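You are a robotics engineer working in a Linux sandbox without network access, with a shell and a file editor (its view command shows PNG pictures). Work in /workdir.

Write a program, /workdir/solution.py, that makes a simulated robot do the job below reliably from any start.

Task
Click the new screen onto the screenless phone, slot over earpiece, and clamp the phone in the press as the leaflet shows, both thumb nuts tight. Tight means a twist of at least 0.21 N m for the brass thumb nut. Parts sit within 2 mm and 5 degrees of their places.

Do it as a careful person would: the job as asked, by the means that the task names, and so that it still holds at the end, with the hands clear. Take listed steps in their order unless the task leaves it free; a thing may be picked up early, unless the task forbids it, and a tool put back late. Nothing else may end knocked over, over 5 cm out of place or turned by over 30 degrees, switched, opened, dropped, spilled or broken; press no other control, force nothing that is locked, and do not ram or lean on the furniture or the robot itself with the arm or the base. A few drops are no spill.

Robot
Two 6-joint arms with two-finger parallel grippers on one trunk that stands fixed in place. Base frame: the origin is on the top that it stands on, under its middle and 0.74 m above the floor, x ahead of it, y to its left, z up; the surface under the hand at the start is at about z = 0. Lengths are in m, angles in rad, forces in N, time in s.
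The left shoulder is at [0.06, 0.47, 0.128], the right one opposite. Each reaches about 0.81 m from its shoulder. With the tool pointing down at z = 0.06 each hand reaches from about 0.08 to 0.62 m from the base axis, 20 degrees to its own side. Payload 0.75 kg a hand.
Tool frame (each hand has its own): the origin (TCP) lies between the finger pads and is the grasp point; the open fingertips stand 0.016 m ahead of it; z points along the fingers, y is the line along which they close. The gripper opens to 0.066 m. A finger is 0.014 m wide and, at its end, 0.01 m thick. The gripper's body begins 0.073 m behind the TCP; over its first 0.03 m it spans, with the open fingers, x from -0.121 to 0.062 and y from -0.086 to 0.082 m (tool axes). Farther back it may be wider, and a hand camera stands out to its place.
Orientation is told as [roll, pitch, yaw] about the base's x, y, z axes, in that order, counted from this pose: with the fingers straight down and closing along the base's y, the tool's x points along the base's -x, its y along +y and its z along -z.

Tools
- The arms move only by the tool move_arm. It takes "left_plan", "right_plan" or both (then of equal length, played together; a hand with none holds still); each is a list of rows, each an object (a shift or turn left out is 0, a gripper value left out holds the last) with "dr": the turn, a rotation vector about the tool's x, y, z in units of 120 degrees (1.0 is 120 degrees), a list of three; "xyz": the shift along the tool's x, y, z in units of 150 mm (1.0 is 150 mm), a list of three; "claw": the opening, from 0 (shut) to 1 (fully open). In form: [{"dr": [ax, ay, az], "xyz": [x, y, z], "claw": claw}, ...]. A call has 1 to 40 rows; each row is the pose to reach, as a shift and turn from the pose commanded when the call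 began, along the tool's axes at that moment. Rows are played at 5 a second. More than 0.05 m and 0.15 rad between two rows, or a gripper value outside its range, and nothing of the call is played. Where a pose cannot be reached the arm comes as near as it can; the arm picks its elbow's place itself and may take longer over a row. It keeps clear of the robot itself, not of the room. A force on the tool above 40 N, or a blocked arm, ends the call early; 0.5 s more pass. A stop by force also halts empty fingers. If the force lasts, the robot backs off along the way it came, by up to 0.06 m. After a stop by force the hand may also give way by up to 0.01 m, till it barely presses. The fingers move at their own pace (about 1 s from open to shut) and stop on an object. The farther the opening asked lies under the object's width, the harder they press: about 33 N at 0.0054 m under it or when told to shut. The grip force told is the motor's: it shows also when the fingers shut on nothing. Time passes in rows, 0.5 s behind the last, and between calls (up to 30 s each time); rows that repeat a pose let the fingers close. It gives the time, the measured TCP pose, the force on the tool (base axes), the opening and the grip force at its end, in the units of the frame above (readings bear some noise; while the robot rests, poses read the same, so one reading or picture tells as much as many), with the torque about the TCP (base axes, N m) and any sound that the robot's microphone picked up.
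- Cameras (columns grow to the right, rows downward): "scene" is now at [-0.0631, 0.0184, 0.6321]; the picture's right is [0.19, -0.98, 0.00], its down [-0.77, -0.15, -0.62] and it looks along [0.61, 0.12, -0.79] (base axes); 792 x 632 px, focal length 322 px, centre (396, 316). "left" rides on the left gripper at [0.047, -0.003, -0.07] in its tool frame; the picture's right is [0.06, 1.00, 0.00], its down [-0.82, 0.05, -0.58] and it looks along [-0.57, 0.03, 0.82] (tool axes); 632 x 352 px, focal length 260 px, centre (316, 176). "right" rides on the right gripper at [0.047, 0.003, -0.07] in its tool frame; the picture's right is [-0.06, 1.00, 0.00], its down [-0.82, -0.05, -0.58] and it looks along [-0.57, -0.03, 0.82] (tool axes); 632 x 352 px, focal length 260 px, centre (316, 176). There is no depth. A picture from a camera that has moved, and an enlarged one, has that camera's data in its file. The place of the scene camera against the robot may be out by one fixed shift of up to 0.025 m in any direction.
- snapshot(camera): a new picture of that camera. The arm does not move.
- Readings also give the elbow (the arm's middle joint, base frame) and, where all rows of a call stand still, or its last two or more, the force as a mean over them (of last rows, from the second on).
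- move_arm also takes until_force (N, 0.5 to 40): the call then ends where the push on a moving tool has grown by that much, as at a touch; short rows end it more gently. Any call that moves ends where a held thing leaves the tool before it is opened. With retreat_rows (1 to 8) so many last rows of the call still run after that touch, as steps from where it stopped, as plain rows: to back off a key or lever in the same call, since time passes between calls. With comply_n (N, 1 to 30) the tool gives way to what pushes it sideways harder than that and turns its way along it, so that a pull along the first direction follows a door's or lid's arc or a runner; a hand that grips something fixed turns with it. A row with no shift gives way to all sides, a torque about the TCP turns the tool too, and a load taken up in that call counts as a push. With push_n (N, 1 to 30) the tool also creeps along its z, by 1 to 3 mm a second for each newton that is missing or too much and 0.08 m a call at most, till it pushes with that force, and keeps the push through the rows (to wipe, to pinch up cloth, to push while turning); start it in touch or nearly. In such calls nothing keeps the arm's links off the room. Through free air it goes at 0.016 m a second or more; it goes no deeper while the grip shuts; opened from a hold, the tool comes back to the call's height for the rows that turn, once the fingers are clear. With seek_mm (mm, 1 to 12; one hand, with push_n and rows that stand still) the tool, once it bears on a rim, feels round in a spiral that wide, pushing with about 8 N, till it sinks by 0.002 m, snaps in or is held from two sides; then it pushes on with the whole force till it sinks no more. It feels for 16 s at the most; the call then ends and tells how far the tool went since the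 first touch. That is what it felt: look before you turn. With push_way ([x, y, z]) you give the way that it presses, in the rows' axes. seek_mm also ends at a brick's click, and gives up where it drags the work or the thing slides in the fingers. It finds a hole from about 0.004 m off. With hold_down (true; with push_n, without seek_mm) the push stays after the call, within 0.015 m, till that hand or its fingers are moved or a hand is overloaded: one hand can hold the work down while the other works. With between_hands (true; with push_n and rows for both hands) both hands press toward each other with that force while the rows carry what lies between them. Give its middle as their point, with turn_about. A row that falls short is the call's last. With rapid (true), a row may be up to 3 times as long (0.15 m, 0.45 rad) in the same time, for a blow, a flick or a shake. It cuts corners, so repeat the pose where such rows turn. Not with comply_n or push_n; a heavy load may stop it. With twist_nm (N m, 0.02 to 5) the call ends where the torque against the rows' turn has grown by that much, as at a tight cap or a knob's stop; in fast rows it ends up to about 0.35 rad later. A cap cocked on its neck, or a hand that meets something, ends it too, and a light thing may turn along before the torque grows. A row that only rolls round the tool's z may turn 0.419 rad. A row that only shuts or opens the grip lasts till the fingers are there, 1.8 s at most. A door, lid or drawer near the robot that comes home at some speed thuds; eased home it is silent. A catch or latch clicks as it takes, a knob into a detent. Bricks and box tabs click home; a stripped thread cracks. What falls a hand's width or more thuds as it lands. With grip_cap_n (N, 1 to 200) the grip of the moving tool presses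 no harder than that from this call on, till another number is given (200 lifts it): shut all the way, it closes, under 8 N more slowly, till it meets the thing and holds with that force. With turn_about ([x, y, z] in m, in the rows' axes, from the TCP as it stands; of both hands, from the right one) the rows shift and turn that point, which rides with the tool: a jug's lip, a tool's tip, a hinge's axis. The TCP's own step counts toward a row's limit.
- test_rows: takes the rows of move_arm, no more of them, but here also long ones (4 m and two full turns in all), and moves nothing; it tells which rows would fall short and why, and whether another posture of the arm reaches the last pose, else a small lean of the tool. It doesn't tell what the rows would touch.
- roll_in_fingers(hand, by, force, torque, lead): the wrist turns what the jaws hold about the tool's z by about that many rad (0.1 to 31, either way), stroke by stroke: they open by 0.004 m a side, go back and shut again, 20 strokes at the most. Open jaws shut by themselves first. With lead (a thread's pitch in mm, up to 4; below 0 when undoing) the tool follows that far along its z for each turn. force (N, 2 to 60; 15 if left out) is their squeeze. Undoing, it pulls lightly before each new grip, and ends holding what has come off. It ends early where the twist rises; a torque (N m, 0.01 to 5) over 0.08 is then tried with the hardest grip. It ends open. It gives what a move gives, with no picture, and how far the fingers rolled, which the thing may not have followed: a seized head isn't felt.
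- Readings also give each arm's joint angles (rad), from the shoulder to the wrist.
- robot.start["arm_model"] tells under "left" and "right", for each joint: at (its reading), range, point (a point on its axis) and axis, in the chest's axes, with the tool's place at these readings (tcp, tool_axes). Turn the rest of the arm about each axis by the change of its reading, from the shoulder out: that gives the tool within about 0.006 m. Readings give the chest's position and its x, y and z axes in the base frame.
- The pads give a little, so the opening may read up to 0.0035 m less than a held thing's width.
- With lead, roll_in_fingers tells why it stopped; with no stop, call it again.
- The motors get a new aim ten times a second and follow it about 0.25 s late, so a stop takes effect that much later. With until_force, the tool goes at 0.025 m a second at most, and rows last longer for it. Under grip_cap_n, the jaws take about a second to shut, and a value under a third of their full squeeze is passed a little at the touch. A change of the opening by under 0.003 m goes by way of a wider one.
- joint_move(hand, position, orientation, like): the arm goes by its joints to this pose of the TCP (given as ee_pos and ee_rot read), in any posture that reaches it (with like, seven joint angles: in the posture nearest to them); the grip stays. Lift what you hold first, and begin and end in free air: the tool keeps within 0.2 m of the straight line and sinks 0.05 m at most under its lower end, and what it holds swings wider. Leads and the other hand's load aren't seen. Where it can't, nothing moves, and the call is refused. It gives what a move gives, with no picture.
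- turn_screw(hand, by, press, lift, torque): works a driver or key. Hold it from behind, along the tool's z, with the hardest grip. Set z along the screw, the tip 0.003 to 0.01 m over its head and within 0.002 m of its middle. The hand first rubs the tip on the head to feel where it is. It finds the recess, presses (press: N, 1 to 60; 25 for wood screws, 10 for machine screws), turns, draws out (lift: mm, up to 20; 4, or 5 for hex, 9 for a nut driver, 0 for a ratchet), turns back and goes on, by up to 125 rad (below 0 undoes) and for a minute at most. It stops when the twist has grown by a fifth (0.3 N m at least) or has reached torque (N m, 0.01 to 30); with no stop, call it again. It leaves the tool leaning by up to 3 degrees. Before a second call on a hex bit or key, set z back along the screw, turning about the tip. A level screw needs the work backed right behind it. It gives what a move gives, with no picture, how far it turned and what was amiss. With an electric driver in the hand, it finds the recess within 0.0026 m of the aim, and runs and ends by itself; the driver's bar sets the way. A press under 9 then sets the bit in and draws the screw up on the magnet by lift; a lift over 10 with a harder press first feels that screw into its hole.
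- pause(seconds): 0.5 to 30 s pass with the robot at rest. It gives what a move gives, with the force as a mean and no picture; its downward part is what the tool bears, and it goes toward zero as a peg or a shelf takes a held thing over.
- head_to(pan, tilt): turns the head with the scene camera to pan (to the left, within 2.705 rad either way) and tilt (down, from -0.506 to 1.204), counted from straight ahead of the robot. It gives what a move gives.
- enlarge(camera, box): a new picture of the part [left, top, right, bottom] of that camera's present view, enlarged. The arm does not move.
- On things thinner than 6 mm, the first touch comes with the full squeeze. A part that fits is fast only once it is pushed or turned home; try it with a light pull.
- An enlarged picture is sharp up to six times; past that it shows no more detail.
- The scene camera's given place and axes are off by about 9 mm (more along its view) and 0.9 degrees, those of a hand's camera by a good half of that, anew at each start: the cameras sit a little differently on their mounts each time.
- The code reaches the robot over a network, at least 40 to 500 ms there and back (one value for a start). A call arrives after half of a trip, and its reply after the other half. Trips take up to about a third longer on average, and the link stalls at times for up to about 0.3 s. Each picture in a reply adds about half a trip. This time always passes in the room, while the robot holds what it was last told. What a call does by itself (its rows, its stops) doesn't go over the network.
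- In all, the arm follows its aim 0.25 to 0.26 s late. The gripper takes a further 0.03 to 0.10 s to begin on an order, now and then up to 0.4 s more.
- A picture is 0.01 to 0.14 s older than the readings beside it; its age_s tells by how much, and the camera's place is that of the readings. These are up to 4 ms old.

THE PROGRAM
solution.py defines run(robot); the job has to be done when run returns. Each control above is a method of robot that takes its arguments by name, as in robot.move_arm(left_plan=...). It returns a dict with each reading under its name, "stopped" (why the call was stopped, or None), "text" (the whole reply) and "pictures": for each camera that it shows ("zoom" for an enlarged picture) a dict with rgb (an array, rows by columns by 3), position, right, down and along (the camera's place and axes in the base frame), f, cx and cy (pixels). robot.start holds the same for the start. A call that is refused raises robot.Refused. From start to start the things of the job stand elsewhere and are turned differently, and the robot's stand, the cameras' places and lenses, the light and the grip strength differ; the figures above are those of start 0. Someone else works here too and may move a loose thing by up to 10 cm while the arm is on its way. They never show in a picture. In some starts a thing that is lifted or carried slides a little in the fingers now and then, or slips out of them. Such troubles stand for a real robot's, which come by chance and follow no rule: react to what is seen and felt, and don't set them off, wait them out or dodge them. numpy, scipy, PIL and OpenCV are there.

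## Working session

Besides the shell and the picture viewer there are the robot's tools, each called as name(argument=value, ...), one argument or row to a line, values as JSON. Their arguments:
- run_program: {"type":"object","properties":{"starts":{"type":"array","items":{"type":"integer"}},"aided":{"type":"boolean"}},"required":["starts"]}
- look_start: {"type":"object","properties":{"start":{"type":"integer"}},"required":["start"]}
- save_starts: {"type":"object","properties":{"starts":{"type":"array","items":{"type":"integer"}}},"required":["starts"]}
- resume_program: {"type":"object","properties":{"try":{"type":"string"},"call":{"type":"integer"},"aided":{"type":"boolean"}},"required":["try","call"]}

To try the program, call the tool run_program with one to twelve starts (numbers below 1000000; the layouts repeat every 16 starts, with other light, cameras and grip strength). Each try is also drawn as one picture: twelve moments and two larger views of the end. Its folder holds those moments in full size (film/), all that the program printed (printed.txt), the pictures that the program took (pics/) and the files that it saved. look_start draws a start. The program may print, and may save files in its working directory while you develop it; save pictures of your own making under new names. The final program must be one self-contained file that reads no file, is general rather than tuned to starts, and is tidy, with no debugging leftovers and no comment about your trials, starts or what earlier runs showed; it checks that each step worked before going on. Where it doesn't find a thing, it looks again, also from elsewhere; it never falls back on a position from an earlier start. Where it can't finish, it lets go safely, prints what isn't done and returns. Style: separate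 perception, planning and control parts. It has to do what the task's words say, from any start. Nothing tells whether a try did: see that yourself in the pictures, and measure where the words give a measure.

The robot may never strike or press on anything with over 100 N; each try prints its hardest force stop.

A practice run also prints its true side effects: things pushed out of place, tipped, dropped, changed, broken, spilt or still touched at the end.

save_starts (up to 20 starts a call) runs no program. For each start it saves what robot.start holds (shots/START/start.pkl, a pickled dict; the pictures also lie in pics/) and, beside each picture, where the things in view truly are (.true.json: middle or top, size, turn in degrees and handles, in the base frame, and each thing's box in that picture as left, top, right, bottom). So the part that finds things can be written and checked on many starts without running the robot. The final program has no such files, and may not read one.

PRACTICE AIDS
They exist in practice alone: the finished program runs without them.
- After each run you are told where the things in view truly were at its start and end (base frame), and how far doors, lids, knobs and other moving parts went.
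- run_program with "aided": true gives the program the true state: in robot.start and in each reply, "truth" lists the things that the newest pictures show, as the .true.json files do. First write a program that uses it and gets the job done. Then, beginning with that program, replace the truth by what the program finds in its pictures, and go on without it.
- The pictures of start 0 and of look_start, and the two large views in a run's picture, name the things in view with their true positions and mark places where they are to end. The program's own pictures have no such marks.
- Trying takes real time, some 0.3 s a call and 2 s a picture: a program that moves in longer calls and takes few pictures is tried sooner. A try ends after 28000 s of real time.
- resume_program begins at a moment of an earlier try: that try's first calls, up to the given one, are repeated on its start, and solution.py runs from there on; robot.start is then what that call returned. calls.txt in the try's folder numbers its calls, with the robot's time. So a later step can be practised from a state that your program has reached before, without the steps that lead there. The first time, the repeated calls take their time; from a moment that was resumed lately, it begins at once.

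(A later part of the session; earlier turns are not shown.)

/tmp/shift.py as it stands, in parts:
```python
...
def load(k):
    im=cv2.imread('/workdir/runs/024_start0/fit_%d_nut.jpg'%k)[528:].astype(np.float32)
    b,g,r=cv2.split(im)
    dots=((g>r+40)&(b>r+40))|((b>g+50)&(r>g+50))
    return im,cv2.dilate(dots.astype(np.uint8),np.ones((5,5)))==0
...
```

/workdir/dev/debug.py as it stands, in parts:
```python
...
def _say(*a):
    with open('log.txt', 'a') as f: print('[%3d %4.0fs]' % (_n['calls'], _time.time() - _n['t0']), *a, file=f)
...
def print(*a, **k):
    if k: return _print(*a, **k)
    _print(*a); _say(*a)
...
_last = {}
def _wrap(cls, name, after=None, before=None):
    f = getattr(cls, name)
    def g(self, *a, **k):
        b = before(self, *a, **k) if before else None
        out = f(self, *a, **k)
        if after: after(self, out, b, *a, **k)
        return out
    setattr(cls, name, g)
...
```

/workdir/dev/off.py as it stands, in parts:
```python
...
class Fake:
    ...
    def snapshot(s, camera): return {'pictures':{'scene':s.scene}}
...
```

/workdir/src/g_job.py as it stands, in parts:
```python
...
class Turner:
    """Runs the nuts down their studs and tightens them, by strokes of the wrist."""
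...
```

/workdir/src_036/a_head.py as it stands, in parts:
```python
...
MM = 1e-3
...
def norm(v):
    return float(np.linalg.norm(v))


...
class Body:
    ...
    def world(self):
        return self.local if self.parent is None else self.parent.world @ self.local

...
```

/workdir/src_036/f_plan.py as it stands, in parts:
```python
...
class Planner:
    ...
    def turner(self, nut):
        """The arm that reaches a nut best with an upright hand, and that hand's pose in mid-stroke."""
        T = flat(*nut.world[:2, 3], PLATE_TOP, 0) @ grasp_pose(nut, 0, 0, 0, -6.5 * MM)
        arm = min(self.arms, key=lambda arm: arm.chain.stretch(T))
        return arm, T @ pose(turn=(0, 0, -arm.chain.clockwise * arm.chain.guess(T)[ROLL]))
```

```bash
cd /workdir; grep -H -E "^P (push|\[)" runs/02[0-7]*/printed.txt runs/01*/printed.txt | cut -c1-420; cat dev/exp14.py | head -16; grep -E "SMALL|heard" runs/024_start0/printed.txt | cut -c1-130 | head -70
```

```text
runs/026_start0/printed.txt:P ['snap']
runs/027_start0/printed.txt:P push 0 34.8/0.8 34.6/-0.6 34.6/1.2 34.0/0.3 31.8/1.7 30.8/1.4 29.4/2.8 **snap** 29.2/6.7 29.1/8.9 29.1/11.5 tip [0.36 0.5  0.57]
runs/027_start0/printed.txt:P push 0.025 33.5/0.7 33.5/1.2 31.5/-0.3 31.4/2.1 29.7/1.9 29.3/8.5 29.3/8.0 29.3/8.3 29.0/14.9 29.0/16.3 28.9/17.9 28.9/18.8 28.8/22.2 28.8/23.1 tip [25.77 -0.04  0.5 ]
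runs/027_start0/printed.txt:P push 0.054 32.7/-0.3 32.7/-0.7 32.7/0.7 32.0/-0.6 30.0/1.7 29.9/4.8 29.7/7.1 29.6/10.5 29.5/11.8 29.2/15.9 29.1/18.3 29.1/19.9 29.0/19.2 29.0/21.5 tip [53.41 -0.3   1.12]
def tr(job,arm):
    r=job.robot.snapshot(camera=arm.side)
    print('P   TRUTH   ',[(t['name'][:9],t['centre'],t['yaw'],t['tilt'],t['foot_top_z']) for t in r.get('truth',[]) if t['centre'][1]>-0.1 and t['centre'][1]<0.2 and 0.25<t['centre'][0]<0.5 and 'green' not in t['name']])
def push(job,along,n,step,stop=True):
    b=job.bench; arm,T=job.planner.touch(b.screen,along)
    arm.go(raised(T,12*MM),claw=0.0); arm.grip(0); b.sight_stack(arm,b.screen,True); print('P screen',_p(inv(b.press.world)@b.screen.world))
    arm.go(raised(T,3*MM)); out=[]; base=arm.aim.copy()
    for k in range(n):
        arm.play([arm.by_shoulder(base,-step*(k+1))]); h=arm.reply.get('heard')
        out.append('%.1f/%.1f%s'%(apply(arm.hand.world,FINGER_TIP)[2]*1e3,arm.reply[arm.side+'_force'][2],' **'+h+'**' if h else ''))
        if h and stop: stop=False; n2=k
        if not stop and k>=n2+3: break
    print('P push',along,' '.join(out), 'tip', apply(inv(b.screen.world)@arm.hand.world,FINGER_TIP)*1e3)
    arm.go(raised(T,15*MM)); print('P up',arm.reply.get('heard')); tr(job,arm)
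def experiment(job):
    b=job.bench; job.sounds.clear()
[341  159s]     move_arm stopped: None ['heard: pop']
[353  180s] SMALL right 0 wound -0.089 lag 0.009 torque 0.03 heard None F [0.0, 1.3, 1.1] gap 28.4
[354  181s] SMALL right 1 wound 0.075 lag 0.005 torque 0.03 heard None F [1.4, 0.1, -1.2] gap 28.4
[355  182s] SMALL right 2 wound 0.234 lag 0.006 torque 0.01 heard None F [2.0, 1.6, 0.3] gap 28.4
[368  204s] SMALL left 0 wound -0.092 lag 0.012 torque 0.05 heard None F [-0.7, 1.8, 0.8] gap 28.7
[369  206s] SMALL left 1 wound 0.062 lag 0.018 torque 0.06 heard None F [0.0, 1.3, -0.2] gap 28.7
[370  207s] SMALL left 2 wound 0.225 lag 0.015 torque 0.02 heard None F [-0.2, 0.3, 0.6] gap 28.7
[385  231s] SMALL right 0 wound -0.091 lag 0.011 torque 0.05 heard None F [-0.8, -1.6, -0.2] gap 28.9
[386  232s] SMALL right 1 wound 0.073 lag 0.007 torque 0.09 heard None F [0.3, 1.0, 1.1] gap 28.9
[387  233s] SMALL right 2 wound 0.232 lag 0.008 torque 0.05 heard None F [1.1, 2.2, 0.0] gap 28.9
[399  254s] SMALL left 0 wound -0.089 lag 0.009 torque 0.05 heard None F [-0.4, 1.2, 0.6] gap 29.1
[400  255s] SMALL left 1 wound 0.070 lag 0.010 torque 0.07 heard None F [-0.8, 2.4, -0.2] gap 29.1
[401  256s] SMALL left 2 wound 0.225 lag 0.015 torque 0.08 heard None F [-0.5, 0.6, 0.0] gap 29.1
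[415  281s] SMALL right 0 wound -0.093 lag 0.013 torque 0.09 heard None F [-0.7, 1.0, 0.8] gap 28.8
[416  282s] SMALL right 1 wound 0.070 lag 0.010 torque 0.02 heard None F [0.1, 1.0, 0.8] gap 28.8
[417  283s] SMALL right 2 wound 0.230 lag 0.010 torque 0.05 heard None F [-0.9, -1.3, 0.2] gap 28.8
[429  308s] SMALL left 0 wound -0.093 lag 0.013 torque 0.05 heard None F [-1.7, 1.8, -0.5] gap 29.1
[430  310s] SMALL left 1 wound 0.069 lag 0.011 torque 0.06 heard None F [0.7, -1.5, 0.8] gap 29.1
[431  312s] SMALL left 2 wound 0.228 lag 0.012 torque 0.08 heard None F [0.5, 0.2, -0.1] gap 29.1
[447  340s] SMALL right 0 wound -0.095 lag 0.015 torque 0.08 heard None F [3.4, 3.8, 0.5] gap 28.9
[448  341s] SMALL right 1 wound 0.068 lag 0.012 torque 0.05 heard None F [2.7, 4.1, -0.6] gap 28.9
[449  343s] SMALL right 2 wound 0.228 lag 0.012 torque 0.05 heard None F [1.7, 0.6, -0.3] gap 28.9
[463  368s] SMALL left 0 wound -0.091 lag 0.011 torque 0.03 heard None F [-0.3, 0.2, 0.7] gap 28.9
[464  369s] SMALL left 1 wound 0.063 lag 0.017 torque 0.05 heard None F [0.7, 0.0, -0.7] gap 29.1
[465  370s] SMALL left 2 wound 0.232 lag 0.008 torque 0.06 heard None F [0.7, -1.9, 1.0] gap 29.1
[479  395s] SMALL right 0 wound -0.093 lag 0.013 torque 0.09 heard None F [1.9, 3.3, 0.5] gap 29.0
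[480  396s] SMALL right 1 wound 0.070 lag 0.010 torque 0.08 heard None F [1.0, 0.9, 0.7] gap 29.0
[481  398s] SMALL right 2 wound 0.227 lag 0.013 torque 0.09 heard None F [1.7, 2.0, 0.5] gap 29.0
[494  421s] SMALL left 0 wound -0.099 lag 0.019 torque 0.12 heard None F [-0.8, 0.9, 0.7] gap 28.7
[495  422s] SMALL left 1 wound 0.072 lag 0.008 torque 0.07 heard None F [-0.4, 0.8, -1.1] gap 28.6
[496  424s] SMALL left 2 wound 0.223 lag 0.017 torque 0.09 heard None F [-0.6, 0.1, -0.7] gap 28.6
[512  447s] SMALL right 0 wound -0.098 lag 0.018 torque 0.1 heard None F [2.0, 2.8, 4.9] gap 29.0
[513  448s] SMALL right 1 wound 0.060 lag 0.020 torque 0.07 heard None F [0.4, 0.1, 0.5] gap 29.0
[514  449s] SMALL right 2 wound 0.224 lag 0.016 torque 0.08 heard None F [2.2, 2.4, -0.1] gap 28.7
[527  471s] SMALL left 0 wound -0.097 lag 0.017 torque 0.05 heard None F [1.7, -2.9, -2.3] gap 28.5
[528  472s] SMALL left 1 wound 0.065 lag 0.015 torque 0.08 heard None F [2.1, -2.4, -0.1] gap 28.5
[529  473s] SMALL left 2 wound 0.226 lag 0.014 torque 0.07 heard None F [1.4, -0.9, -0.7] gap 28.4
[542  496s] SMALL right 0 wound -0.099 lag 0.019 torque 0.09 heard None F [1.5, 1.0, 0.4] gap 28.6
[543  497s] SMALL right 1 wound 0.063 lag 0.017 torque 0.12 heard None F [1.0, 1.8, 1.3] gap 28.4
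[544  499s]     move_arm stopped: None ['heard: snap']
[544  499s] SMALL right 2 wound 0.203 lag 0.037 torque 0.34 heard snap F [0.3, -0.7, 0.7] gap 28.4
[545  500s]     move_arm stopped: None ['heard: pop']
[557  521s] SMALL left 0 wound -0.092 lag 0.012 torque 0.1 heard None F [-0.3, 0.3, 0.0] gap 28.3
[558  522s] SMALL left 1 wound 0.063 lag 0.017 torque 0.06 heard None F [-0.4, -0.8, -0.2] gap 28.3
[559  523s] SMALL left 2 wound 0.221 lag 0.019 torque 0.1 heard None F [-0.5, 0.4, 0.2] gap 28.3
[570  539s]     move_arm stopped: None ['heard: snap']
[570  539s] SMALL left 0 wound -0.102 lag 0.022 torque 0.17 heard snap F [0.2, 0.9, 3.7] gap 28.7
[571  540s] SMALL left 1 wound 0.039 lag 0.041 torque 0.32 heard None F [-1.0, 1.0, -0.6] gap 28.8
```

```bash
cd /workdir; python3 -c "
import json,glob
f=sorted(glob.glob('shots/100/pics/*scene*.true.json'))[0]
d=json.load(open(f))
for t in (d if isinstance(d,list) else d.get('things',d)): print(t)
" | cut -c1-400; cat dev/debug.py; cat build.sh
```

```text
{'name': 'green phone mould', 'centre': [0.128, 0.184, 0.006], 'size': [0.194, 0.066, 0.012], 'yaw': -170.0, 'tilt': 0, 'foot_top_z': [0.0, 0.012], 'box': [304, 261, 339, 345]}
{'name': 'screenless pink phone', 'centre': [0.209, -0.165, 0.018], 'size': [0.125, 0.059, 0.007], 'yaw': -64.0, 'tilt': 0, 'foot_top_z': [0.014, 0.021], 'box': [455, 268, 516, 306]}
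{'name': 'black press pad', 'centre': [0.344, 0.474, 0.018], 'size': [0.194, 0.056, 0.008], 'yaw': -72.0, 'tilt': 0, 'foot_top_z': [0.014, 0.022], 'box': [181, 186, 265, 216]}
{'name': 'red pressure plate', 'centre': [0.422, 0.5, 0.019], 'size': [0.2, 0.054, 0.01], 'yaw': -72.0, 'tilt': 0, 'foot_top_z': [0.014, 0.024], 'box': [181, 160, 266, 189]}
{'name': 'new white screen', 'centre': [0.286, -0.127, 0.015], 'size': [0.122, 0.056, 0.002], 'yaw': -64.0, 'tilt': 0, 'foot_top_z': [0.014, 0.016], 'box': [441, 238, 498, 272]}
{'name': 'brass thumb nut', 'centre': [0.397, 0.147, 0.008], 'size': [0.03, 0.03, 0.016], 'yaw': -31.0, 'tilt': 0, 'foot_top_z': [0.0, 0.016], 'box': [355, 196, 368, 209]}
{'name': 'brass thumb nut', 'centre': [0.473, 0.085, 0.008], 'size': [0.03, 0.03, 0.016], 'yaw': -144.0, 'tilt': 0, 'foot_top_z': [0.0, 0.016], 'box': [385, 175, 397, 188]}
{'name': 'grey press mat', 'centre': [0.342, 0.474, 0.007], 'size': [0.23, 0.25, 0.014], 'yaw': -72.0, 'tilt': 0, 'foot_top_z': [0.0, 0.014], 'box': [175, 162, 276, 256]}
{'name': 'screen press leaflet', 'centre': [0.645, 0.231, 0.133], 'size': [0.42, 0.193, 0.265], 'yaw': -93.0, 'tilt': 0, 'foot_top_z': [0.0, 0.265], 'box': [241, 0, 440, 167]}
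{'name': 'grey screen mat', 'centre': [0.288, -0.15, 0.007], 'size': [0.23, 0.25, 0.014], 'yaw': -64.0, 'tilt': 0, 'foot_top_z': [0.0, 0.014], 'box': [415, 204, 547, 320]}


# ---- development only ----
import pickle as _pickle, time as _time, os as _os, traceback as _tb, sys as _sys
import warnings as _w; _w.simplefilter('ignore', UserWarning)
np.set_printoptions(precision=2, suppress=True, linewidth=200)
_n = {'calls': 0, 'pic': 0, 't0': _time.time()}
_log = []
_pics = []
def _say(*a):
    with open('log.txt', 'a') as f: print('[%3d %4.0fs]' % (_n['calls'], _time.time() - _n['t0']), *a, file=f)
_print = print
def print(*a, **k):
    if k: return _print(*a, **k)
    _print(*a); _say(*a)
def _p(T):
    r = Rotation.from_matrix(T[:3, :3]).as_euler('xyz', degrees=True)
    return '(%.1f %.1f %.1f | %.1f %.1f %.1f)' % (*(T[:3, 3] * 1e3), *r)
def _d(v):
    return '(%.2f %.2f %.2f | %.2f %.2f %.2f)' % (*(v[:3] * 1e3), *(v[3:] / DEG))
class _Robot:
    def __init__(s, r): s._r = r; s.start = r.start; s.Refused = r.Refused
    def __getattr__(s, k):
        if k.startswith('_'): raise AttributeError(k)
        f = getattr(s._r, k)
        def g(**kw):
            out = f(**kw); _n['calls'] += 1
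            t = out.get('text', '')
            if k in ('snapshot', 'enlarge'): _pics.append(out); del _pics[:-2]
            extra = [l for l in t.split('\n') if not l.startswith(('clock', 'left_', 'right_', 'chest', 'head pan', 'left joints allow', 'right joints allow', 'stops so far'))]
            if out.get('stopped') or out.get('heard') or (k not in ('snapshot', 'enlarge') and any(extra)): _say('   ', k, 'stopped:', out.get('stopped'), extra)
            return out
        return g
def _draw(fit, tag):
    views = []
    for v, _ in fit.pairs:
        if v not in views: views.append(v)
    ims = []
    for v in views:
        im = cv2.resize(np.clip(v.rgb[:, :, ::-1], 0, 255).astype(np.uint8), None, fx=1.5, fy=1.5, interpolation=cv2.INTER_CUBIC)
        for s in fit.sights:
            if s.view is v:
                good = (s.trust > 0) & (np.abs(s.misses()) < np.maximum(0.9, 0.35 * s.per_mm))
                for p, g in zip(s.pixels, good):
                    q = (p + 0.5) * 1.5 - 0.5
                    cv2.circle(im, (int(q[0] * 16), int(q[1] * 16)), 16, (255, 255, 0) if g else (255, 0, 255), -1, cv2.LINE_AA, 4)
        ims.append(im)
    w = max(i.shape[1] for i in ims)
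    cv2.imwrite('fit_%03d_%s.jpg' % (_n['calls'], tag), np.vstack([np.pad(i, ((0, 0), (0, w - i.shape[1]), (0, 0))) for i in ims]), [1, 88])
_last = {}
def _wrap(cls, name, after=None, before=None):
    f = getattr(cls, name)
    def g(self, *a, **k):
        b = before(self, *a, **k) if before else None
        out = f(self, *a, **k)
        if after: after(self, out, b, *a, **k)
        return out
    setattr(cls, name, g)
_wrap(Fit, 'refine', lambda s, o, b, *a, **k: _last.update(fit=s))
def _agree(fit):
    return ' '.join('%s%s:%.2f/%d' % ('c.' if s.view.camera.parent else 'f.', s.body.name, s.agreement(), len(s.edges)) for s in fit.sights if len(s.edges) >= 8)
def _sight_before(s, arm, *a, **k):
    part = a[0] if a else None
    return arm.hand.world.copy(), (part.local.copy() if part else None)
def _sight_after(tag):
    def f(s, out, b, arm, *a, **k):
        fit = _last['fit']; _draw(fit, tag); part = a[0] if a else None
        _say(tag, part.name if part else '', out, k, 'hand moved', _d(between(b[0], arm.hand.world)), 'err', _d(arm.error.at(arm.q)))
        _say('      ', _agree(fit))
        if tag == 'nut': _say('       nut in press', _p(inv(s.press.world) @ part.world), 'moved', _d(between(b[1], part.local)))
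        if tag == 'stack':
            _say('       part moved', _d(between(b[1], part.local)), 'in press', _p(inv(s.press.world) @ part.world), 'in hand', _p(DOWN @ inv(arm.hand.world) @ part.world))
            far = [v for v, _ in fit.pairs if v.camera is s.scene]; close = [v for v, _ in fit.pairs if v.camera is not s.scene]
            if far and out and False:
                T0 = part.world.copy(); f2 = Fit([(far[0], part)] + [(far[0], x) for x in s.stack if x is not part], {part: spread(20, 20, 5, 5 if part.shape.symmetry else .01), s.scene: spread(5, 5, 1, 1)}, s.blockers()).refine((1, .8, .5, .5))
                _say('       scene-only shift (base)', (part.world - T0)[:3, 3] * 1e3, 'rot', between(T0, part.world)[3:] / DEG); f2.undo()
        if tag == 'part':
            _say('       tip in part', apply(inv(part.world) @ arm.hand.world, FINGER_TIP) * 1e3)
    return f
_wrap(Bench, 'sight_part', _sight_after('part'), _sight_before)
_wrap(Bench, 'sight_stack', _sight_after('stack'), _sight_before)
_wrap(Bench, 'sight_nut', _sight_after('nut'), _sight_before)
_wrap(Bench, 'align_with_arm', _sight_after('align'), _sight_before)
_wrap(Bench, 'find', lambda s, o, b, part, *a, **k: (_draw(_last['fit'], 'find') if o is not None else 0, _say('find', part.name, o is not None, _p(part.world), _agree(_last['fit']))))
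_wrap(Bench, 'survey', lambda s, o, b: [_say('  ', x.name, _p(x.world)) for x in s.known])
def _played(s, out, b, aims, claw=None, **k):
    _log.append((s.side, _n['calls'], _sys._getframe(2).f_code.co_name, np.array(aims), s.q.copy(), s.bias.copy(), s.reply[s.side + '_force']))
    _say('   ', s.side[0], '/'.join(_sys._getframe(i).f_code.co_name for i in (2, 3, 4, 5) if _sys._getframe(i).f_code.co_name not in ('g', 'follow', '_dropping_play')), len(aims), 'rows; at', _p(s.hand.world @ DOWN), 'lag', np.round((s.q - s.aim - s.sag(s.q)) * 1e3, 1), 'F', s.reply[s.side + '_force'], 'Tz', s.reply[s.side + '_torque'][2], 'gap %.1f' % (s.gap * 1e3))
_wrap(Arm, 'play', _played)
_wrap(Planner, 'best', lambda s, o, b, part, *a, **k: _say('plan', part.name, None if o is None else ('%.2f' % o.cost, o.arm.side, 'grasp', _p(o.grasp @ DOWN), 'goal', _p(o.goal))))
_wrap(Turner, 'twist', lambda s, o, b, arm: _say('      twist %.2f wound %.3f lag %.3f Tz %.2f' % (o, arm.wound, arm.roll_lag, arm.reply[arm.side + '_torque'][2])))
_wrap(Turner, 'turn_on', lambda s, o, b, nut, *a, **k: _say('TURN', s.bench.nuts.index(nut), a, '%.2f' % o, 'z %.2f' % (nut.world[2, 3] * 1e3)))
def _save(job, k):
    robots = [(o, o.robot) for o in [job, job.bench] + job.arms]
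    for o, _ in robots: o.robot = None
    keep = job.bench.overview._maps; job.bench.overview._maps = {}
    for a in job.arms:
        a.reply = {x: y for x, y in a.reply.items() if x != 'pictures'}
        for v, _ in a.finger_views: v._maps = {}
    class P(_pickle.Pickler):
        def reducer_override(s, o):
            if isinstance(o, type) and o.__name__ in globals() and globals()[o.__name__] is o and o.__module__ == Job.__module__: return eval, (o.__name__,)
            return NotImplemented
    with open('state_%d.pkl' % k, 'wb') as f: P(f).dump(job)
    for o, r in robots: o.robot = r
    _say('=== saved state', k, 'at call', _n['calls'])
def _keep_before(s, arm, part, wide=False, *a):
    if wide and part.rides_on(arm.hand) and not a and part.name == 'nut':
        _save(_last['job'], 1000 + _n['calls']); return 1000 + _n['calls']
def _keep_after(s, out, b, arm, part, *a):
    if b: _pickle.dump(([{'pictures': p['pictures']} for p in _pics], arm.side, arm.hand.world, part.world), open('pics_%d.pkl' % b, 'wb'))
_wrap(Bench, 'sight_stack', _keep_after, _keep_before)
_wrap(Bench, 'sight_held', lambda s, o, b, arm, part: (_draw(_last['fit'], 'held'), _say('held', part.name, o, _agree(_last['fit']), 'moved', _d(between(b[1], part.local)), 'in hand', _p(DOWN @ part.local))), _sight_before)
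def _load(path, robot):
    class U(_pickle.Unpickler):
        def find_class(s, m, n):
            if n == 'eval': return lambda x: globals()[x]
            return super().find_class(m, n)
    job = U(open(path, 'rb')).load()
    for o in [job, job.bench] + job.arms: o.robot = robot
    return job
def run(robot):
    robot = _Robot(robot); first = 0
    if RESUME:
        job = _load('/workdir/runs/%s/state_%d.pkl' % RESUME[:2], robot); first = RESUME[1]; _n['calls'] = RESUME[2]
        job.planner = Planner(job.bench, job.arms)
        for n in job.bench.nuts: n.shape = nut_shape()
        if not hasattr(job, 'sounds'):
            job.sounds = ['snap']
            for a in job.arms: a.sounds = job.sounds; a.load = 0.0; a.hand.shape = gripper_shape()
            for n in job.bench.nuts: n.shape = nut_shape()
        for a in job.arms: a.chain.clockwise = -np.sign(a.chain.axes[ROLL, 2])
        job.handler = Handler(job.arms, job.bench, job.planner)
        job.turner = Turner(job.bench, job.planner, job.handler)
    else:
        job = Job(robot)
        for a in job.arms: _say(a.side, 'mount', _d(between(a.mount, a.camera.local)))
    _last['job'] = job
    try:
        if 'experiment' in globals(): first = experiment(job)
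        if first is None: return
        for k, (name, step) in enumerate(job.steps()):
            if k < first or k > LAST: continue
            _say('=== step', k, name); step(); _save(job, k + 1)
        if LAST > 50: job.withdraw()
    except Trouble:
        print(_tb.format_exc()); job.withdraw()
    except Exception:
        print(_tb.format_exc())
    finally:
        print('SOUNDS', job.sounds, 'calls', _n['calls'], 'real %.0f' % (_time.time() - _n['t0']))
        _pickle.dump(_log, open('log.pkl', 'wb'))
#!/bin/bash
# build.sh final | build.sh dev [RESUME tuple] [LAST] [experiment file]
cd /workdir
cat src/*.py > solution.py
if [ "$1" != final ]; then
  cat dev/debug.py >> solution.py
  echo "RESUME = ${2:-None}" >> solution.py; echo "LAST = ${3:-99}" >> solution.py
  [ -n "$4" ] && cat "$4" >> solution.py
fi
python3 -c "compile(open('/workdir/solution.py').read(),'s','exec')" && wc -l solution.py
```

```bash
cd /workdir; cat > dev/exp19.py <<'EOF'

def _tr(job, arm, tag):
    r = job.robot.snapshot(camera=arm.side)
    P = job.bench.press.world[:2, 3]
    _say('   TRUTH', tag, [(t['name'][:5], t['centre'][1:], t['yaw'], t['tilt'], t['foot_top_z']) for t in r.get('truth', []) if norm(np.array(t['centre'][:2]) - P) < 0.1 and t['name'][:3] in ('bra', 'new', 'red')])
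def _after_roll(s, out, b, angle, *a, **k):
    if 'job' in _last and (k or (a and a[0])): _tr(_last['job'], s, 'roll %.2f wound %.3f' % (angle, s.wound))
_wrap(Arm, 'roll_to', _after_roll)
_wrap(Turner, 'turn_on', lambda s, o, b, nut, *a, **k: _tr(_last['job'], s.planner.turner(nut)[0], 'turned'))
_wrap(Handler, 'place', lambda s, o, b, arm, *a, **k: _tr(_last['job'], arm, 'placed'))
Turner.ROOM = 0.75 * MM
EOF
./build.sh dev "('038_start14',7,155)" 99 dev/exp19.py; grep "saved state" runs/038_start14/log.txt runs/038_start13/log.txt runs/038_start15/log.txt
```

```text
2413 solution.py
runs/038_start14/log.txt:[ 14   85s] === saved state 1 at call 14
runs/038_start14/log.txt:[ 40  157s] === saved state 2 at call 40
runs/038_start14/log.txt:[ 65  231s] === saved state 3 at call 65
runs/038_start14/log.txt:[ 87  276s] === saved state 4 at call 87
runs/038_start14/log.txt:[ 95  294s] === saved state 5 at call 95
runs/038_start14/log.txt:[130  413s] === saved state 6 at call 130
runs/038_start14/log.txt:[155  488s] === saved state 7 at call 155
runs/038_start14/log.txt:[166  527s] === saved state 1166 at call 166
runs/038_start14/log.txt:[279  914s] === saved state 1279 at call 279
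runs/038_start14/log.txt:[331 1042s] === saved state 8 at call 331
runs/038_start14/log.txt:[402 1173s] === saved state 9 at call 402
runs/038_start13/log.txt:[ 11   78s] === saved state 1 at call 11
runs/038_start13/log.txt:[ 34  151s] === saved state 2 at call 34
runs/038_start13/log.txt:[135  476s] === saved state 3 at call 135
runs/038_start13/log.txt:[164  557s] === saved state 4 at call 164
runs/038_start13/log.txt:[174  588s] === saved state 5 at call 174
runs/038_start13/log.txt:[201  666s] === saved state 6 at call 201
runs/038_start13/log.txt:[223  728s] === saved state 7 at call 223
runs/038_start13/log.txt:[299 1114s] === saved state 1299 at call 299
runs/038_start13/log.txt:[414 1657s] === saved state 1414 at call 414
runs/038_start13/log.txt:[460 1774s] === saved state 8 at call 460
runs/038_start13/log.txt:[522 1888s] === saved state 9 at call 522
runs/038_start15/log.txt:[ 12   78s] === saved state 1 at call 12
runs/038_start15/log.txt:[ 34  145s] === saved state 2 at call 34
runs/038_start15/log.txt:[ 60  226s] === saved state 3 at call 60
runs/038_start15/log.txt:[ 79  265s] === saved state 4 at call 79
runs/038_start15/log.txt:[ 89  295s] === saved state 5 at call 89
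runs/038_start15/log.txt:[112  378s] === saved state 6 at call 112
runs/038_start15/log.txt:[140  463s] === saved state 7 at call 140
runs/038_start15/log.txt:[163  584s] === saved state 1163 at call 163
runs/038_start15/log.txt:[260  971s] === saved state 1260 at call 260
runs/038_start15/log.txt:[304 1086s] === saved state 8 at call 304
runs/038_start15/log.txt:[350 1170s] === saved state 9 at call 350
```

```bash
cd /workdir; cat src/d_bench.py
```

```text
class Trouble(Exception):
    """Something did not go as planned."""


def demand(condition, complaint):
    if not condition:
        raise Trouble(complaint)


def camera_pose(picture):
    u, _, v = np.linalg.svd(np.c_[picture['right'], picture['down'], picture['along']])
    T = pose(picture['position'])
    T[:3, :3] = u @ v
    return T


class Bench:
    """Keeps track of where the things are, with the scene camera and the hands' cameras."""

    PRESS_AREA = (0.15, 0.48, -0.3, 0.3)
    WHOLE_AREA = (-0.05, 0.62, -0.62, 0.62)
    TILTS = np.array([(18, 0, 0), (-18, 0, 0), (0, 15, 0), (0, -15, 0)]) * DEG
    NUT_TILTS = [tilt * DEG * np.array([np.cos(a), np.sin(a), 0]) for tilt, ways in ((180, 1), (90, 12), (28, 6), (155, 4))
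                 for a in np.arange(ways) * 2 * np.pi / ways]
    SURE, LIKELY = 0.94, 0.68

    def __init__(self, robot, arms):
        self.robot, self.arms = robot, arms
        self.scene = Body('scene camera', local=camera_pose(robot.start['pictures']['scene']))
        self.overview = View(robot.start['pictures']['scene'], self.scene)
        self.press = Body('press', press_shape())
        self.mould = Body('mould', mould_shape())
        self.phone = Body('phone', phone_shape())
        self.screen = Body('screen', screen_shape())
        self.pad = Body('pad', slab_shape(96.9, 28.0, 8, 'dark'))
        self.plate = Body('plate', slab_shape(99.85, 27.05, 10, 'red'))
        self.nuts = [Body('nut', nut_shape()) for _ in range(2)]
        self.loose = [self.mould, self.plate, self.pad, self.screen, self.phone] + self.nuts
        self.known = []
        self.stack = [self.press]
        self.fixtures = [Body('robot', robot_shape([arm.chain.shoulder for arm in arms]))]

    def blockers(self):
        return self.known + [body for arm in self.arms for body in arm.bulk]

    def around(self, points, without):
        """The things that may be near these points."""
        low, high = points.min(axis=0)[:2] - 0.14, points.max(axis=0)[:2] + 0.14
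        return self.fixtures + [body for body in self.known if body not in without
                                and np.all((body.world[:2, 3] > low) & (body.world[:2, 3] < high))]

    def ground(self, points, without):
        """How high the things stand at these points' places, but for those left out."""
        return np.max([body.tops(points) for body in self.around(points, without)], axis=0)

    def room(self, points, without):
        """How far points keep from the table and from the things, but for those left out."""
        return min(points[:, 2].min(), *(body.distance(points) for body in self.around(points, without)))

    def lay_flat(self, part):
        """Set a part that seems to lie level right on what is under it."""
        T = part.world
        heights = self.ground(apply(T, part.shape.sole(5 * MM)), [part])
        fall, ray = T[2, 3] - heights.max(), (self.scene.world - T)[:3, 3]
        if tilt_of(T) < (2.5 if part.shape.symmetry else 7) * DEG and abs(fall) < 3.5 * MM:
            if np.mean(heights > heights.max() - 0.5 * MM) > 0.5:
                part.local = flat(*(T[:3, 3] - ray * fall / ray[2]), yaw_of(T))

    # ----- pictures -----

    def new_overview(self):
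        self.overview = View(self.robot.snapshot(camera='scene')['pictures']['scene'], self.scene)

    def zoom(self, T, shape, margin=25 * MM):
        """An enlarged scene picture round a shape at a pose."""
        pixels = self.overview.project(apply(T, np.vstack(shape.corners)))[0]
        size = self.overview.size
        border = margin * self.overview.f / norm(T[:3, 3] - self.scene.world[:3, 3])
        box = size * np.clip(((np.ptp(pixels, axis=0) + 2 * border) / size).max(), 1 / 6, 1)
        corner = np.clip((pixels.min(axis=0) + pixels.max(axis=0) - box) / 2, 0, size - box)
        reply = self.robot.enlarge(camera='scene', box=[int(v) for v in np.r_[corner, corner + box]])
        return View(reply['pictures']['zoom'], self.scene)

    # ----- finding things from afar -----

    def survey(self):
        """Find the press and the loose parts. Their known heights correct the scene camera."""
        self.new_overview()
        views = {self.press: self.find_press()}
        for part in self.loose:
            views[part] = self.find(part)
        self.level_scene({body: view for body, view in views.items() if view is not None})
        for part, mat in ((self.screen, mat_shape(22, -8, (0, -86), 50)), (self.pad, mat_shape(0, 0, (-82, 0, 82), 77))):
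            if part in self.known and abs(part.world[2, 3] - RIB_TOP) < 5 * MM:
                self.fixtures.append(Body('mat', mat, level_over(part, 0)))
        for part in self.known[1:]:
            self.lay_flat(part)

    def find_press(self):
        found = []
        for _, T in candidates(self.overview, self.press.shape, 0, self.PRESS_AREA, 4):
            self.press.local, given = T, self.scene.local.copy()
            view = self.zoom(T, self.press.shape, 35 * MM)
            fit = Fit([(view, self.press)], {self.press: spread(12, 18, 0.8, 4)}, []).search((6, 3, 1.5)).refine()
            found.append((fit.agreement(), self.press.local, view))
            if fit.agreement() > 0.7:
                break
        agreement, self.press.local, view = max(found, key=lambda item: item[0], default=(0, None, None))
        demand(agreement > 0.5, 'the press is not to be seen')
        self.known.append(self.press)
        self.move_all(raised(np.eye(4), -self.press.world[2, 3]))
        return view

    def move_all(self, change):
        for body in [self.scene] + self.known + self.fixtures[1:]:
            if body.parent is None:
                body.local = change @ body.local

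    def level_scene(self, views):
        """Tilt and lift the whole scene so that the things that lie flat come to their heights."""
        rows, misses = [], []
        for body in views:
            x, y, z = body.world[:3, 3]
            height = 0 if body is self.press or body in self.nuts else RIB_TOP
            if body is not self.mould and tilt_of(body.world) < 3 * DEG and abs(z - height) < 10 * MM:
                weight = 0.3 if body in self.nuts else 1.0
                rows.append(weight * np.array([1, y, -x]))
                misses.append(weight * (height - z))
        rows, misses = np.vstack([rows, [[0, 0.07, 0], [0, 0, 0.07]]]), np.r_[misses, 0, 0]
        lift, roll, pitch = np.linalg.lstsq(rows, misses, rcond=None)[0]
        self.move_all(pose((0, 0, lift), (roll, pitch, 0)))
        self.press.local = flat(*self.press.world[:2, 3], 0, yaw_of(self.press.world))
        Fit([(views[self.press], self.press)], {self.press: spread(2, 1.5, 0.1, 0.5)}, self.blockers()).refine()

    def places(self, part, view, area, fallen):
        """Where a part may lie by its colours: on the bench and, if it may have fallen, on the press or against it."""
        found = candidates(view, part.shape, 2 * MM if part in self.nuts else RIB_TOP - 4 * MM, area, 10)
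        found = [item for item in found if not self.taken(view, item[1], part)][:4]
        x, y = self.press.world[:2, 3]
        for height in (26 * MM, 46 * MM) if fallen else ():
            found += candidates(view, part.shape, height, (x - 0.07, x + 0.07, y - 0.13, y + 0.13), 1)
        for tilt in np.array([30, -30, 55, -55]) * DEG if fallen and part.shape.symmetry else ():
            height = abs(np.sin(tilt)) * part.shape.width / 2 + 3 * MM
            found += candidates(view, part.shape, height, (x - 0.1, x + 0.1, y - 0.13, y + 0.13), 1, tilt)
        found = sorted((item for item in found if not self.taken(view, item[1], part)), key=lambda item: -item[0])
        return [T for score, T in found if score > 0.4 * found[0][0]]

    def guesses(self, part, close, area, fallen):
        """Views, poses and their spreads from which to fit a part: first as its colours suggest, then tilted."""
        shape, seen = part.shape, []
        for T in self.places(part, close or self.overview, area, fallen):
            views = [view for view, other in seen if norm((T - other)[:2, 3]) < 30 * MM]
            seen.append((close or (views[0] if views else self.zoom(T, shape, 35 * MM)), T))
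            for tilt in (2, 9):
                yield *seen[-1], spread(8, 8, tilt, 5) if shape.symmetry else spread(5, 5, tilt / 2, 0.01)
        middle = pose((0, 0, 0.6 * shape.top))
        for (view, T), turn in product(seen[:3], self.TILTS if shape.symmetry else self.NUT_TILTS):
            turned, ray = T @ middle @ pose(turn=turn) @ inv(middle), (view.camera.world - T)[:3, 3]
            T = shifted(turned, ray * (max(shape.lowest(T) - 0.14 * shape.length, 1 * MM) - shape.lowest(turned)) / ray[2])
            yield view, T, spread(8, 8, 9, 7) if shape.symmetry else spread(4, 4, 8, 0.01)

    def match(self, part, view, sigma, fallen):
        """Fit a part from where it is put. Gives how well its edges agree, less if it seems not to rest on anything."""
        fit = Fit([(view, part)], {part: sigma}, self.blockers()).search((6, 3, 1.5)).refine()
        if len(fit.sights[0].edges) < 0.35 * len(part.shape.edges) or colour_share(view, part, self.blockers()) < 0.25:
            return 0.0
        bearing, doubt = (part.shape.sole(), 2 * MM) if part.shape.symmetry else (np.vstack(part.shape.corners), 7 * MM)
        gap = self.room(apply(part.world, bearing), [part]) if fallen else 0.0
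        return fit.agreement() - 0.12 * ramp(abs(gap), doubt, doubt + 4 * MM)

    def find(self, part, close=None, area=WHOLE_AREA, fallen=False):
        """Look for a loose part in the overview or in a hand's view. Gives the view that shows it, or None."""
        self.forget(part)
        best = (self.LIKELY, part.local, None)
        for count, (view, part.local, sigma) in enumerate(self.guesses(part, close, area, fallen)):
            best = max(best, (self.match(part, view, sigma, fallen), part.local, view), key=lambda item: item[0])
            if best[0] > self.SURE - count * (0.005 if fallen else 0.05) and best[2] is not None:
                break
        _, part.local, view = best
        if view is not None:
            self.known.append(part)
        return view

    def taken(self, view, T, part):
        """Whether what a view shows at this place is the robot, or a part that could be mistaken for the given one."""
        rivals = self.nuts + [body for body in (self.phone, self.screen) if body not in self.stack] if part in self.nuts else []
        eye, top = view.camera.world[:3, 3], apply(T, (0, 0, part.shape.top))
        behind = eye + (top - eye) * eye[2] / (eye - top)[2]
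        return hidden(behind[None], eye, self.fixtures[:1] + [body for body in rivals if body in self.known])[0]

    def forget(self, part):
        part.attach(None)
        self.known = [body for body in self.known if body is not part]
        self.stack = [body for body in self.stack if body is not part]

    def is_bare(self, T, shape):
        """Whether the overview shows nothing but the table where a shape would lie."""
        x, y = shape.length / 2 + 10 * MM, shape.width / 2 + 20 * MM
        grid = [(a, b, 0) for a in np.linspace(-x, x, 21) for b in np.linspace(-y, y, 11)]
        pixels = self.overview.project(apply(T, grid))[0]
        if not self.overview.inside(pixels).all():
            return False
        u, v = pixels.round().astype(int).T
        return np.mean(sum(self.overview.colour(name)[v, u] for name in ('grey', 'dark', 'green', 'red', 'brass'))) < 0.02

    # ----- measuring from nearby -----

    def sight_part(self, arm, part, wide):
        """Measure the hand against a part that lies before it. Tells whether the part is there."""
        view = arm.picture()
        for search in sorted({wide, True}):
            free = {arm.hand: spread(10, 8, 3, 3) if search else spread(2, 2, 0.7, 0.7)}
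            fit = Fit([(view, part)], free, self.blockers())
            if search:
                fit.search((8, 4, 2))
            off = fit.refine().offset()
            if fit.agreement() > 0.6 and norm(off[:3]) < 20 * MM and norm(off[3:]) < 9 * DEG:
                arm.learn()
                return True
            fit.undo()
        return False

    @staticmethod
    def shows(view, body):
        return bool(view.inside(view.project(body.world[:3, 3])[0]))

    def align_with_arm(self, arm):
        """Remove the scene camera's sideways error, from a hand's look at the press."""
        view, read = arm.picture(), arm.hand.world
        pairs = [(view, body) for body in self.known if self.shows(view, body)]
        best = (0, None)
        for shift in [(0, 0)] + [(x, y) for x in (-0.018, 0.018) for y in (-0.018, 0.018)]:
            arm.hand.local = shifted(read, (*shift, 0))
            fit = Fit(pairs, {arm.hand: spread(14, 8, 3, 3)}, self.blockers()).search((10, 5, 2.5)).refine()
            best = max(best, (fit.agreement(self.press), arm.hand.local), key=lambda item: item[0])
            if best[0] > 0.7:
                break
        if best[0] < 0.5:
            arm.hand.local = read
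            return False
        change = pose((*(read - best[1])[:2, 3], 0))
        self.move_all(change)
        arm.hand.local = change @ best[1]
        arm.learn()
        return True

    def sight_nut(self, arm, nut):
        """Measure the hand against the press, and how high a nut stands on its stud."""
        close, far = arm.picture(), self.zoom(self.press.world, self.press.shape, 10 * MM)
        below = [body for body in self.stack if body is not nut]
        height = spread(0.1, 3, 0.1, 0.01)
        for guides in ([], below + [nut], below):
            before = [(body, body.local) for body in (arm.hand, nut, self.scene)]
            if guides:
                Fit([(far, nut)], {nut: height}, self.blockers()).search((2.5, 1.2))
                Fit([(close, body) for body in guides], {arm.hand: spread(5, 5, 2, 2)}, self.blockers()).search().refine()
                Fit([(close, nut), (far, nut)], {nut: height}, self.blockers()).search((2.5, 1.2))
            free = {arm.hand: spread(2, 2, 0.7, 0.7), self.scene: spread(0.1, 0.1, 0.02, 0.02), nut: height / 3}
            fit = Fit([(view, body) for view in (close, far) for body in below + [nut]], free, self.blockers())
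            fit.refine((2.0, 1.2, 0.8, 0.5, 0.5))
            if fit.agreement(nut, close) > 0.75 and (fit.overall(close, below) or 0) > 0.55:
                arm.learn()
                return True
            for body, local in before:
                body.local = local
        return False

    def sight_held(self, arm, part):
        """Measure how a part lies in the fingers. Tells whether it is there."""
        fit = Fit([(arm.picture(), part)], {part: self.slack(part)}, self.blockers()).search((5, 2.5, 1.2)).refine()
        if fit.agreement() < 0.55:
            fit.undo()
        return fit.agreement() >= 0.55

    @staticmethod
    def slack(part):
        return spread(4.5, 4, 5, 3) if part.shape.symmetry else spread(3.5, 3.5, 5, 0.01)

    def sight_fallen(self, arm, part):
        """Measure a part that lies anyhow: against the hand first, and then both against the scene."""
        part.attach(arm.hand)
        seen = self.sight_stack(arm, part, True, part)
        part.attach(None)
        self.lay_flat(part)
        return seen

    def sight_stack(self, arm, part, wide, focus=None):
        """Measure the hand, and a part that is held or lies there, against the press and what is on it."""
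        focus = focus or self.press
        close, far = arm.picture(), self.zoom(focus.world, focus.shape, (10 if focus is self.press else 35) * MM)
        below = [body for body in self.stack if body is not part]
        for search in sorted({wide, True}):
            before = [(body, body.local) for body in [arm.hand, part, self.scene] + below]
            if search:
                own = self.slack(part)
                if part.rides_on(arm.hand):
                    Fit([(close, part)], {part: own}, self.blockers()).search((5, 2.5, 1.2)).refine()
                pairs = [(close, body) for body in below] + ([(far, part)] if part.rides_on(arm.hand) else [])
                Fit(pairs, {arm.hand: spread(7, 6, 2, 2)}, self.blockers()).search((6, 3, 1.5)).refine()
                if not part.rides_on(arm.hand):
                    Fit([(close, part), (far, part)], {part: own}, self.blockers()).search((5, 2.5, 1.2))
            free = {arm.hand: spread(2, 2, 0.7, 0.7) if search else spread(0.5, 0.3, 0.2, 0.2),
                    self.scene: spread(0.1, 0.1, 0.02, 0.02),
                    part: spread(1, 1, 1, 0.7 if part.shape.symmetry else 0.01)}
            free.update({body: spread(0.3, 0.05, 0.03, 0.2 if body.shape.symmetry else 0.01) for body in below[1:]})
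            fit = Fit([(view, body) for view in (close, far) for body in below + [part]], free, self.blockers())
            fit.refine((2.0, 1.2, 0.8, 0.5, 0.5))
            ties = [share for share in (fit.overall(close, below), fit.overall(far, [part])) if share is not None]
            if fit.agreement(part, close) > 0.55 and ties and min(ties) > 0.45:
                arm.learn()
                return True
            for body, local in before:
                body.local = local
        return False
```

resume_program(
  try="038_start14",
  call=155,
  aided=true,
)

```text
start 14: the program ran to its end; ended at 846 s after 440 calls; force stops 0; side effects: none; picture: runs/039_start14/film.png
truly, at the start (base frame, m): green phone mould middle [0.203, 0.222, 0.015], turned -138.0 degrees; screenless pink phone middle [0.206, -0.33, 0.018], turned -95.0 degrees; black press pad middle [0.36, 0.271, 0.018], turned -78.0 degrees; red pressure plate middle [0.441, 0.288, 0.019], turned -78.0 degrees; new white screen middle [0.291, -0.337, 0.015], turned -95.0 degrees; brass thumb nut middle [0.227, -0.125, 0.008], turned -148.0 degrees; brass thumb nut middle [0.344, -0.18, 0.008], turned 59.0 degrees; grey press mat middle [0.358, 0.27, 0.007], turned -78.0 degrees; grey screen mat middle [0.281, -0.359, 0.007], turned -95.0 degrees; screen press leaflet middle [0.644, -0.054, 0.133], turned -88.0 degrees
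truly, at the end (base frame, m): green phone mould middle [0.32, -0.04, 0.02], turned -90.0 degrees; screenless pink phone middle [0.319, -0.04, 0.025], turned -90.0 degrees; black press pad middle [0.32, -0.039, 0.033], turned -90.0 degrees; red pressure plate middle [0.319, -0.039, 0.042], turned -90.0 degrees; new white screen middle [0.319, -0.04, 0.028], turned -90.0 degrees; brass thumb nut middle [0.32, -0.124, 0.055], turned 170.0 degrees; brass thumb nut middle [0.32, 0.044, 0.055], turned -98.0 degrees; grey screen mat middle [0.281, -0.359, 0.007], turned -95.0 degrees; grey press mat middle [0.358, 0.27, 0.007], turned -78.0 degrees
Trying again: the nut is not to be seen in the press.
Trying again: the nut does not go in.
SOUNDS ['snap'] calls 595 real 1175
```

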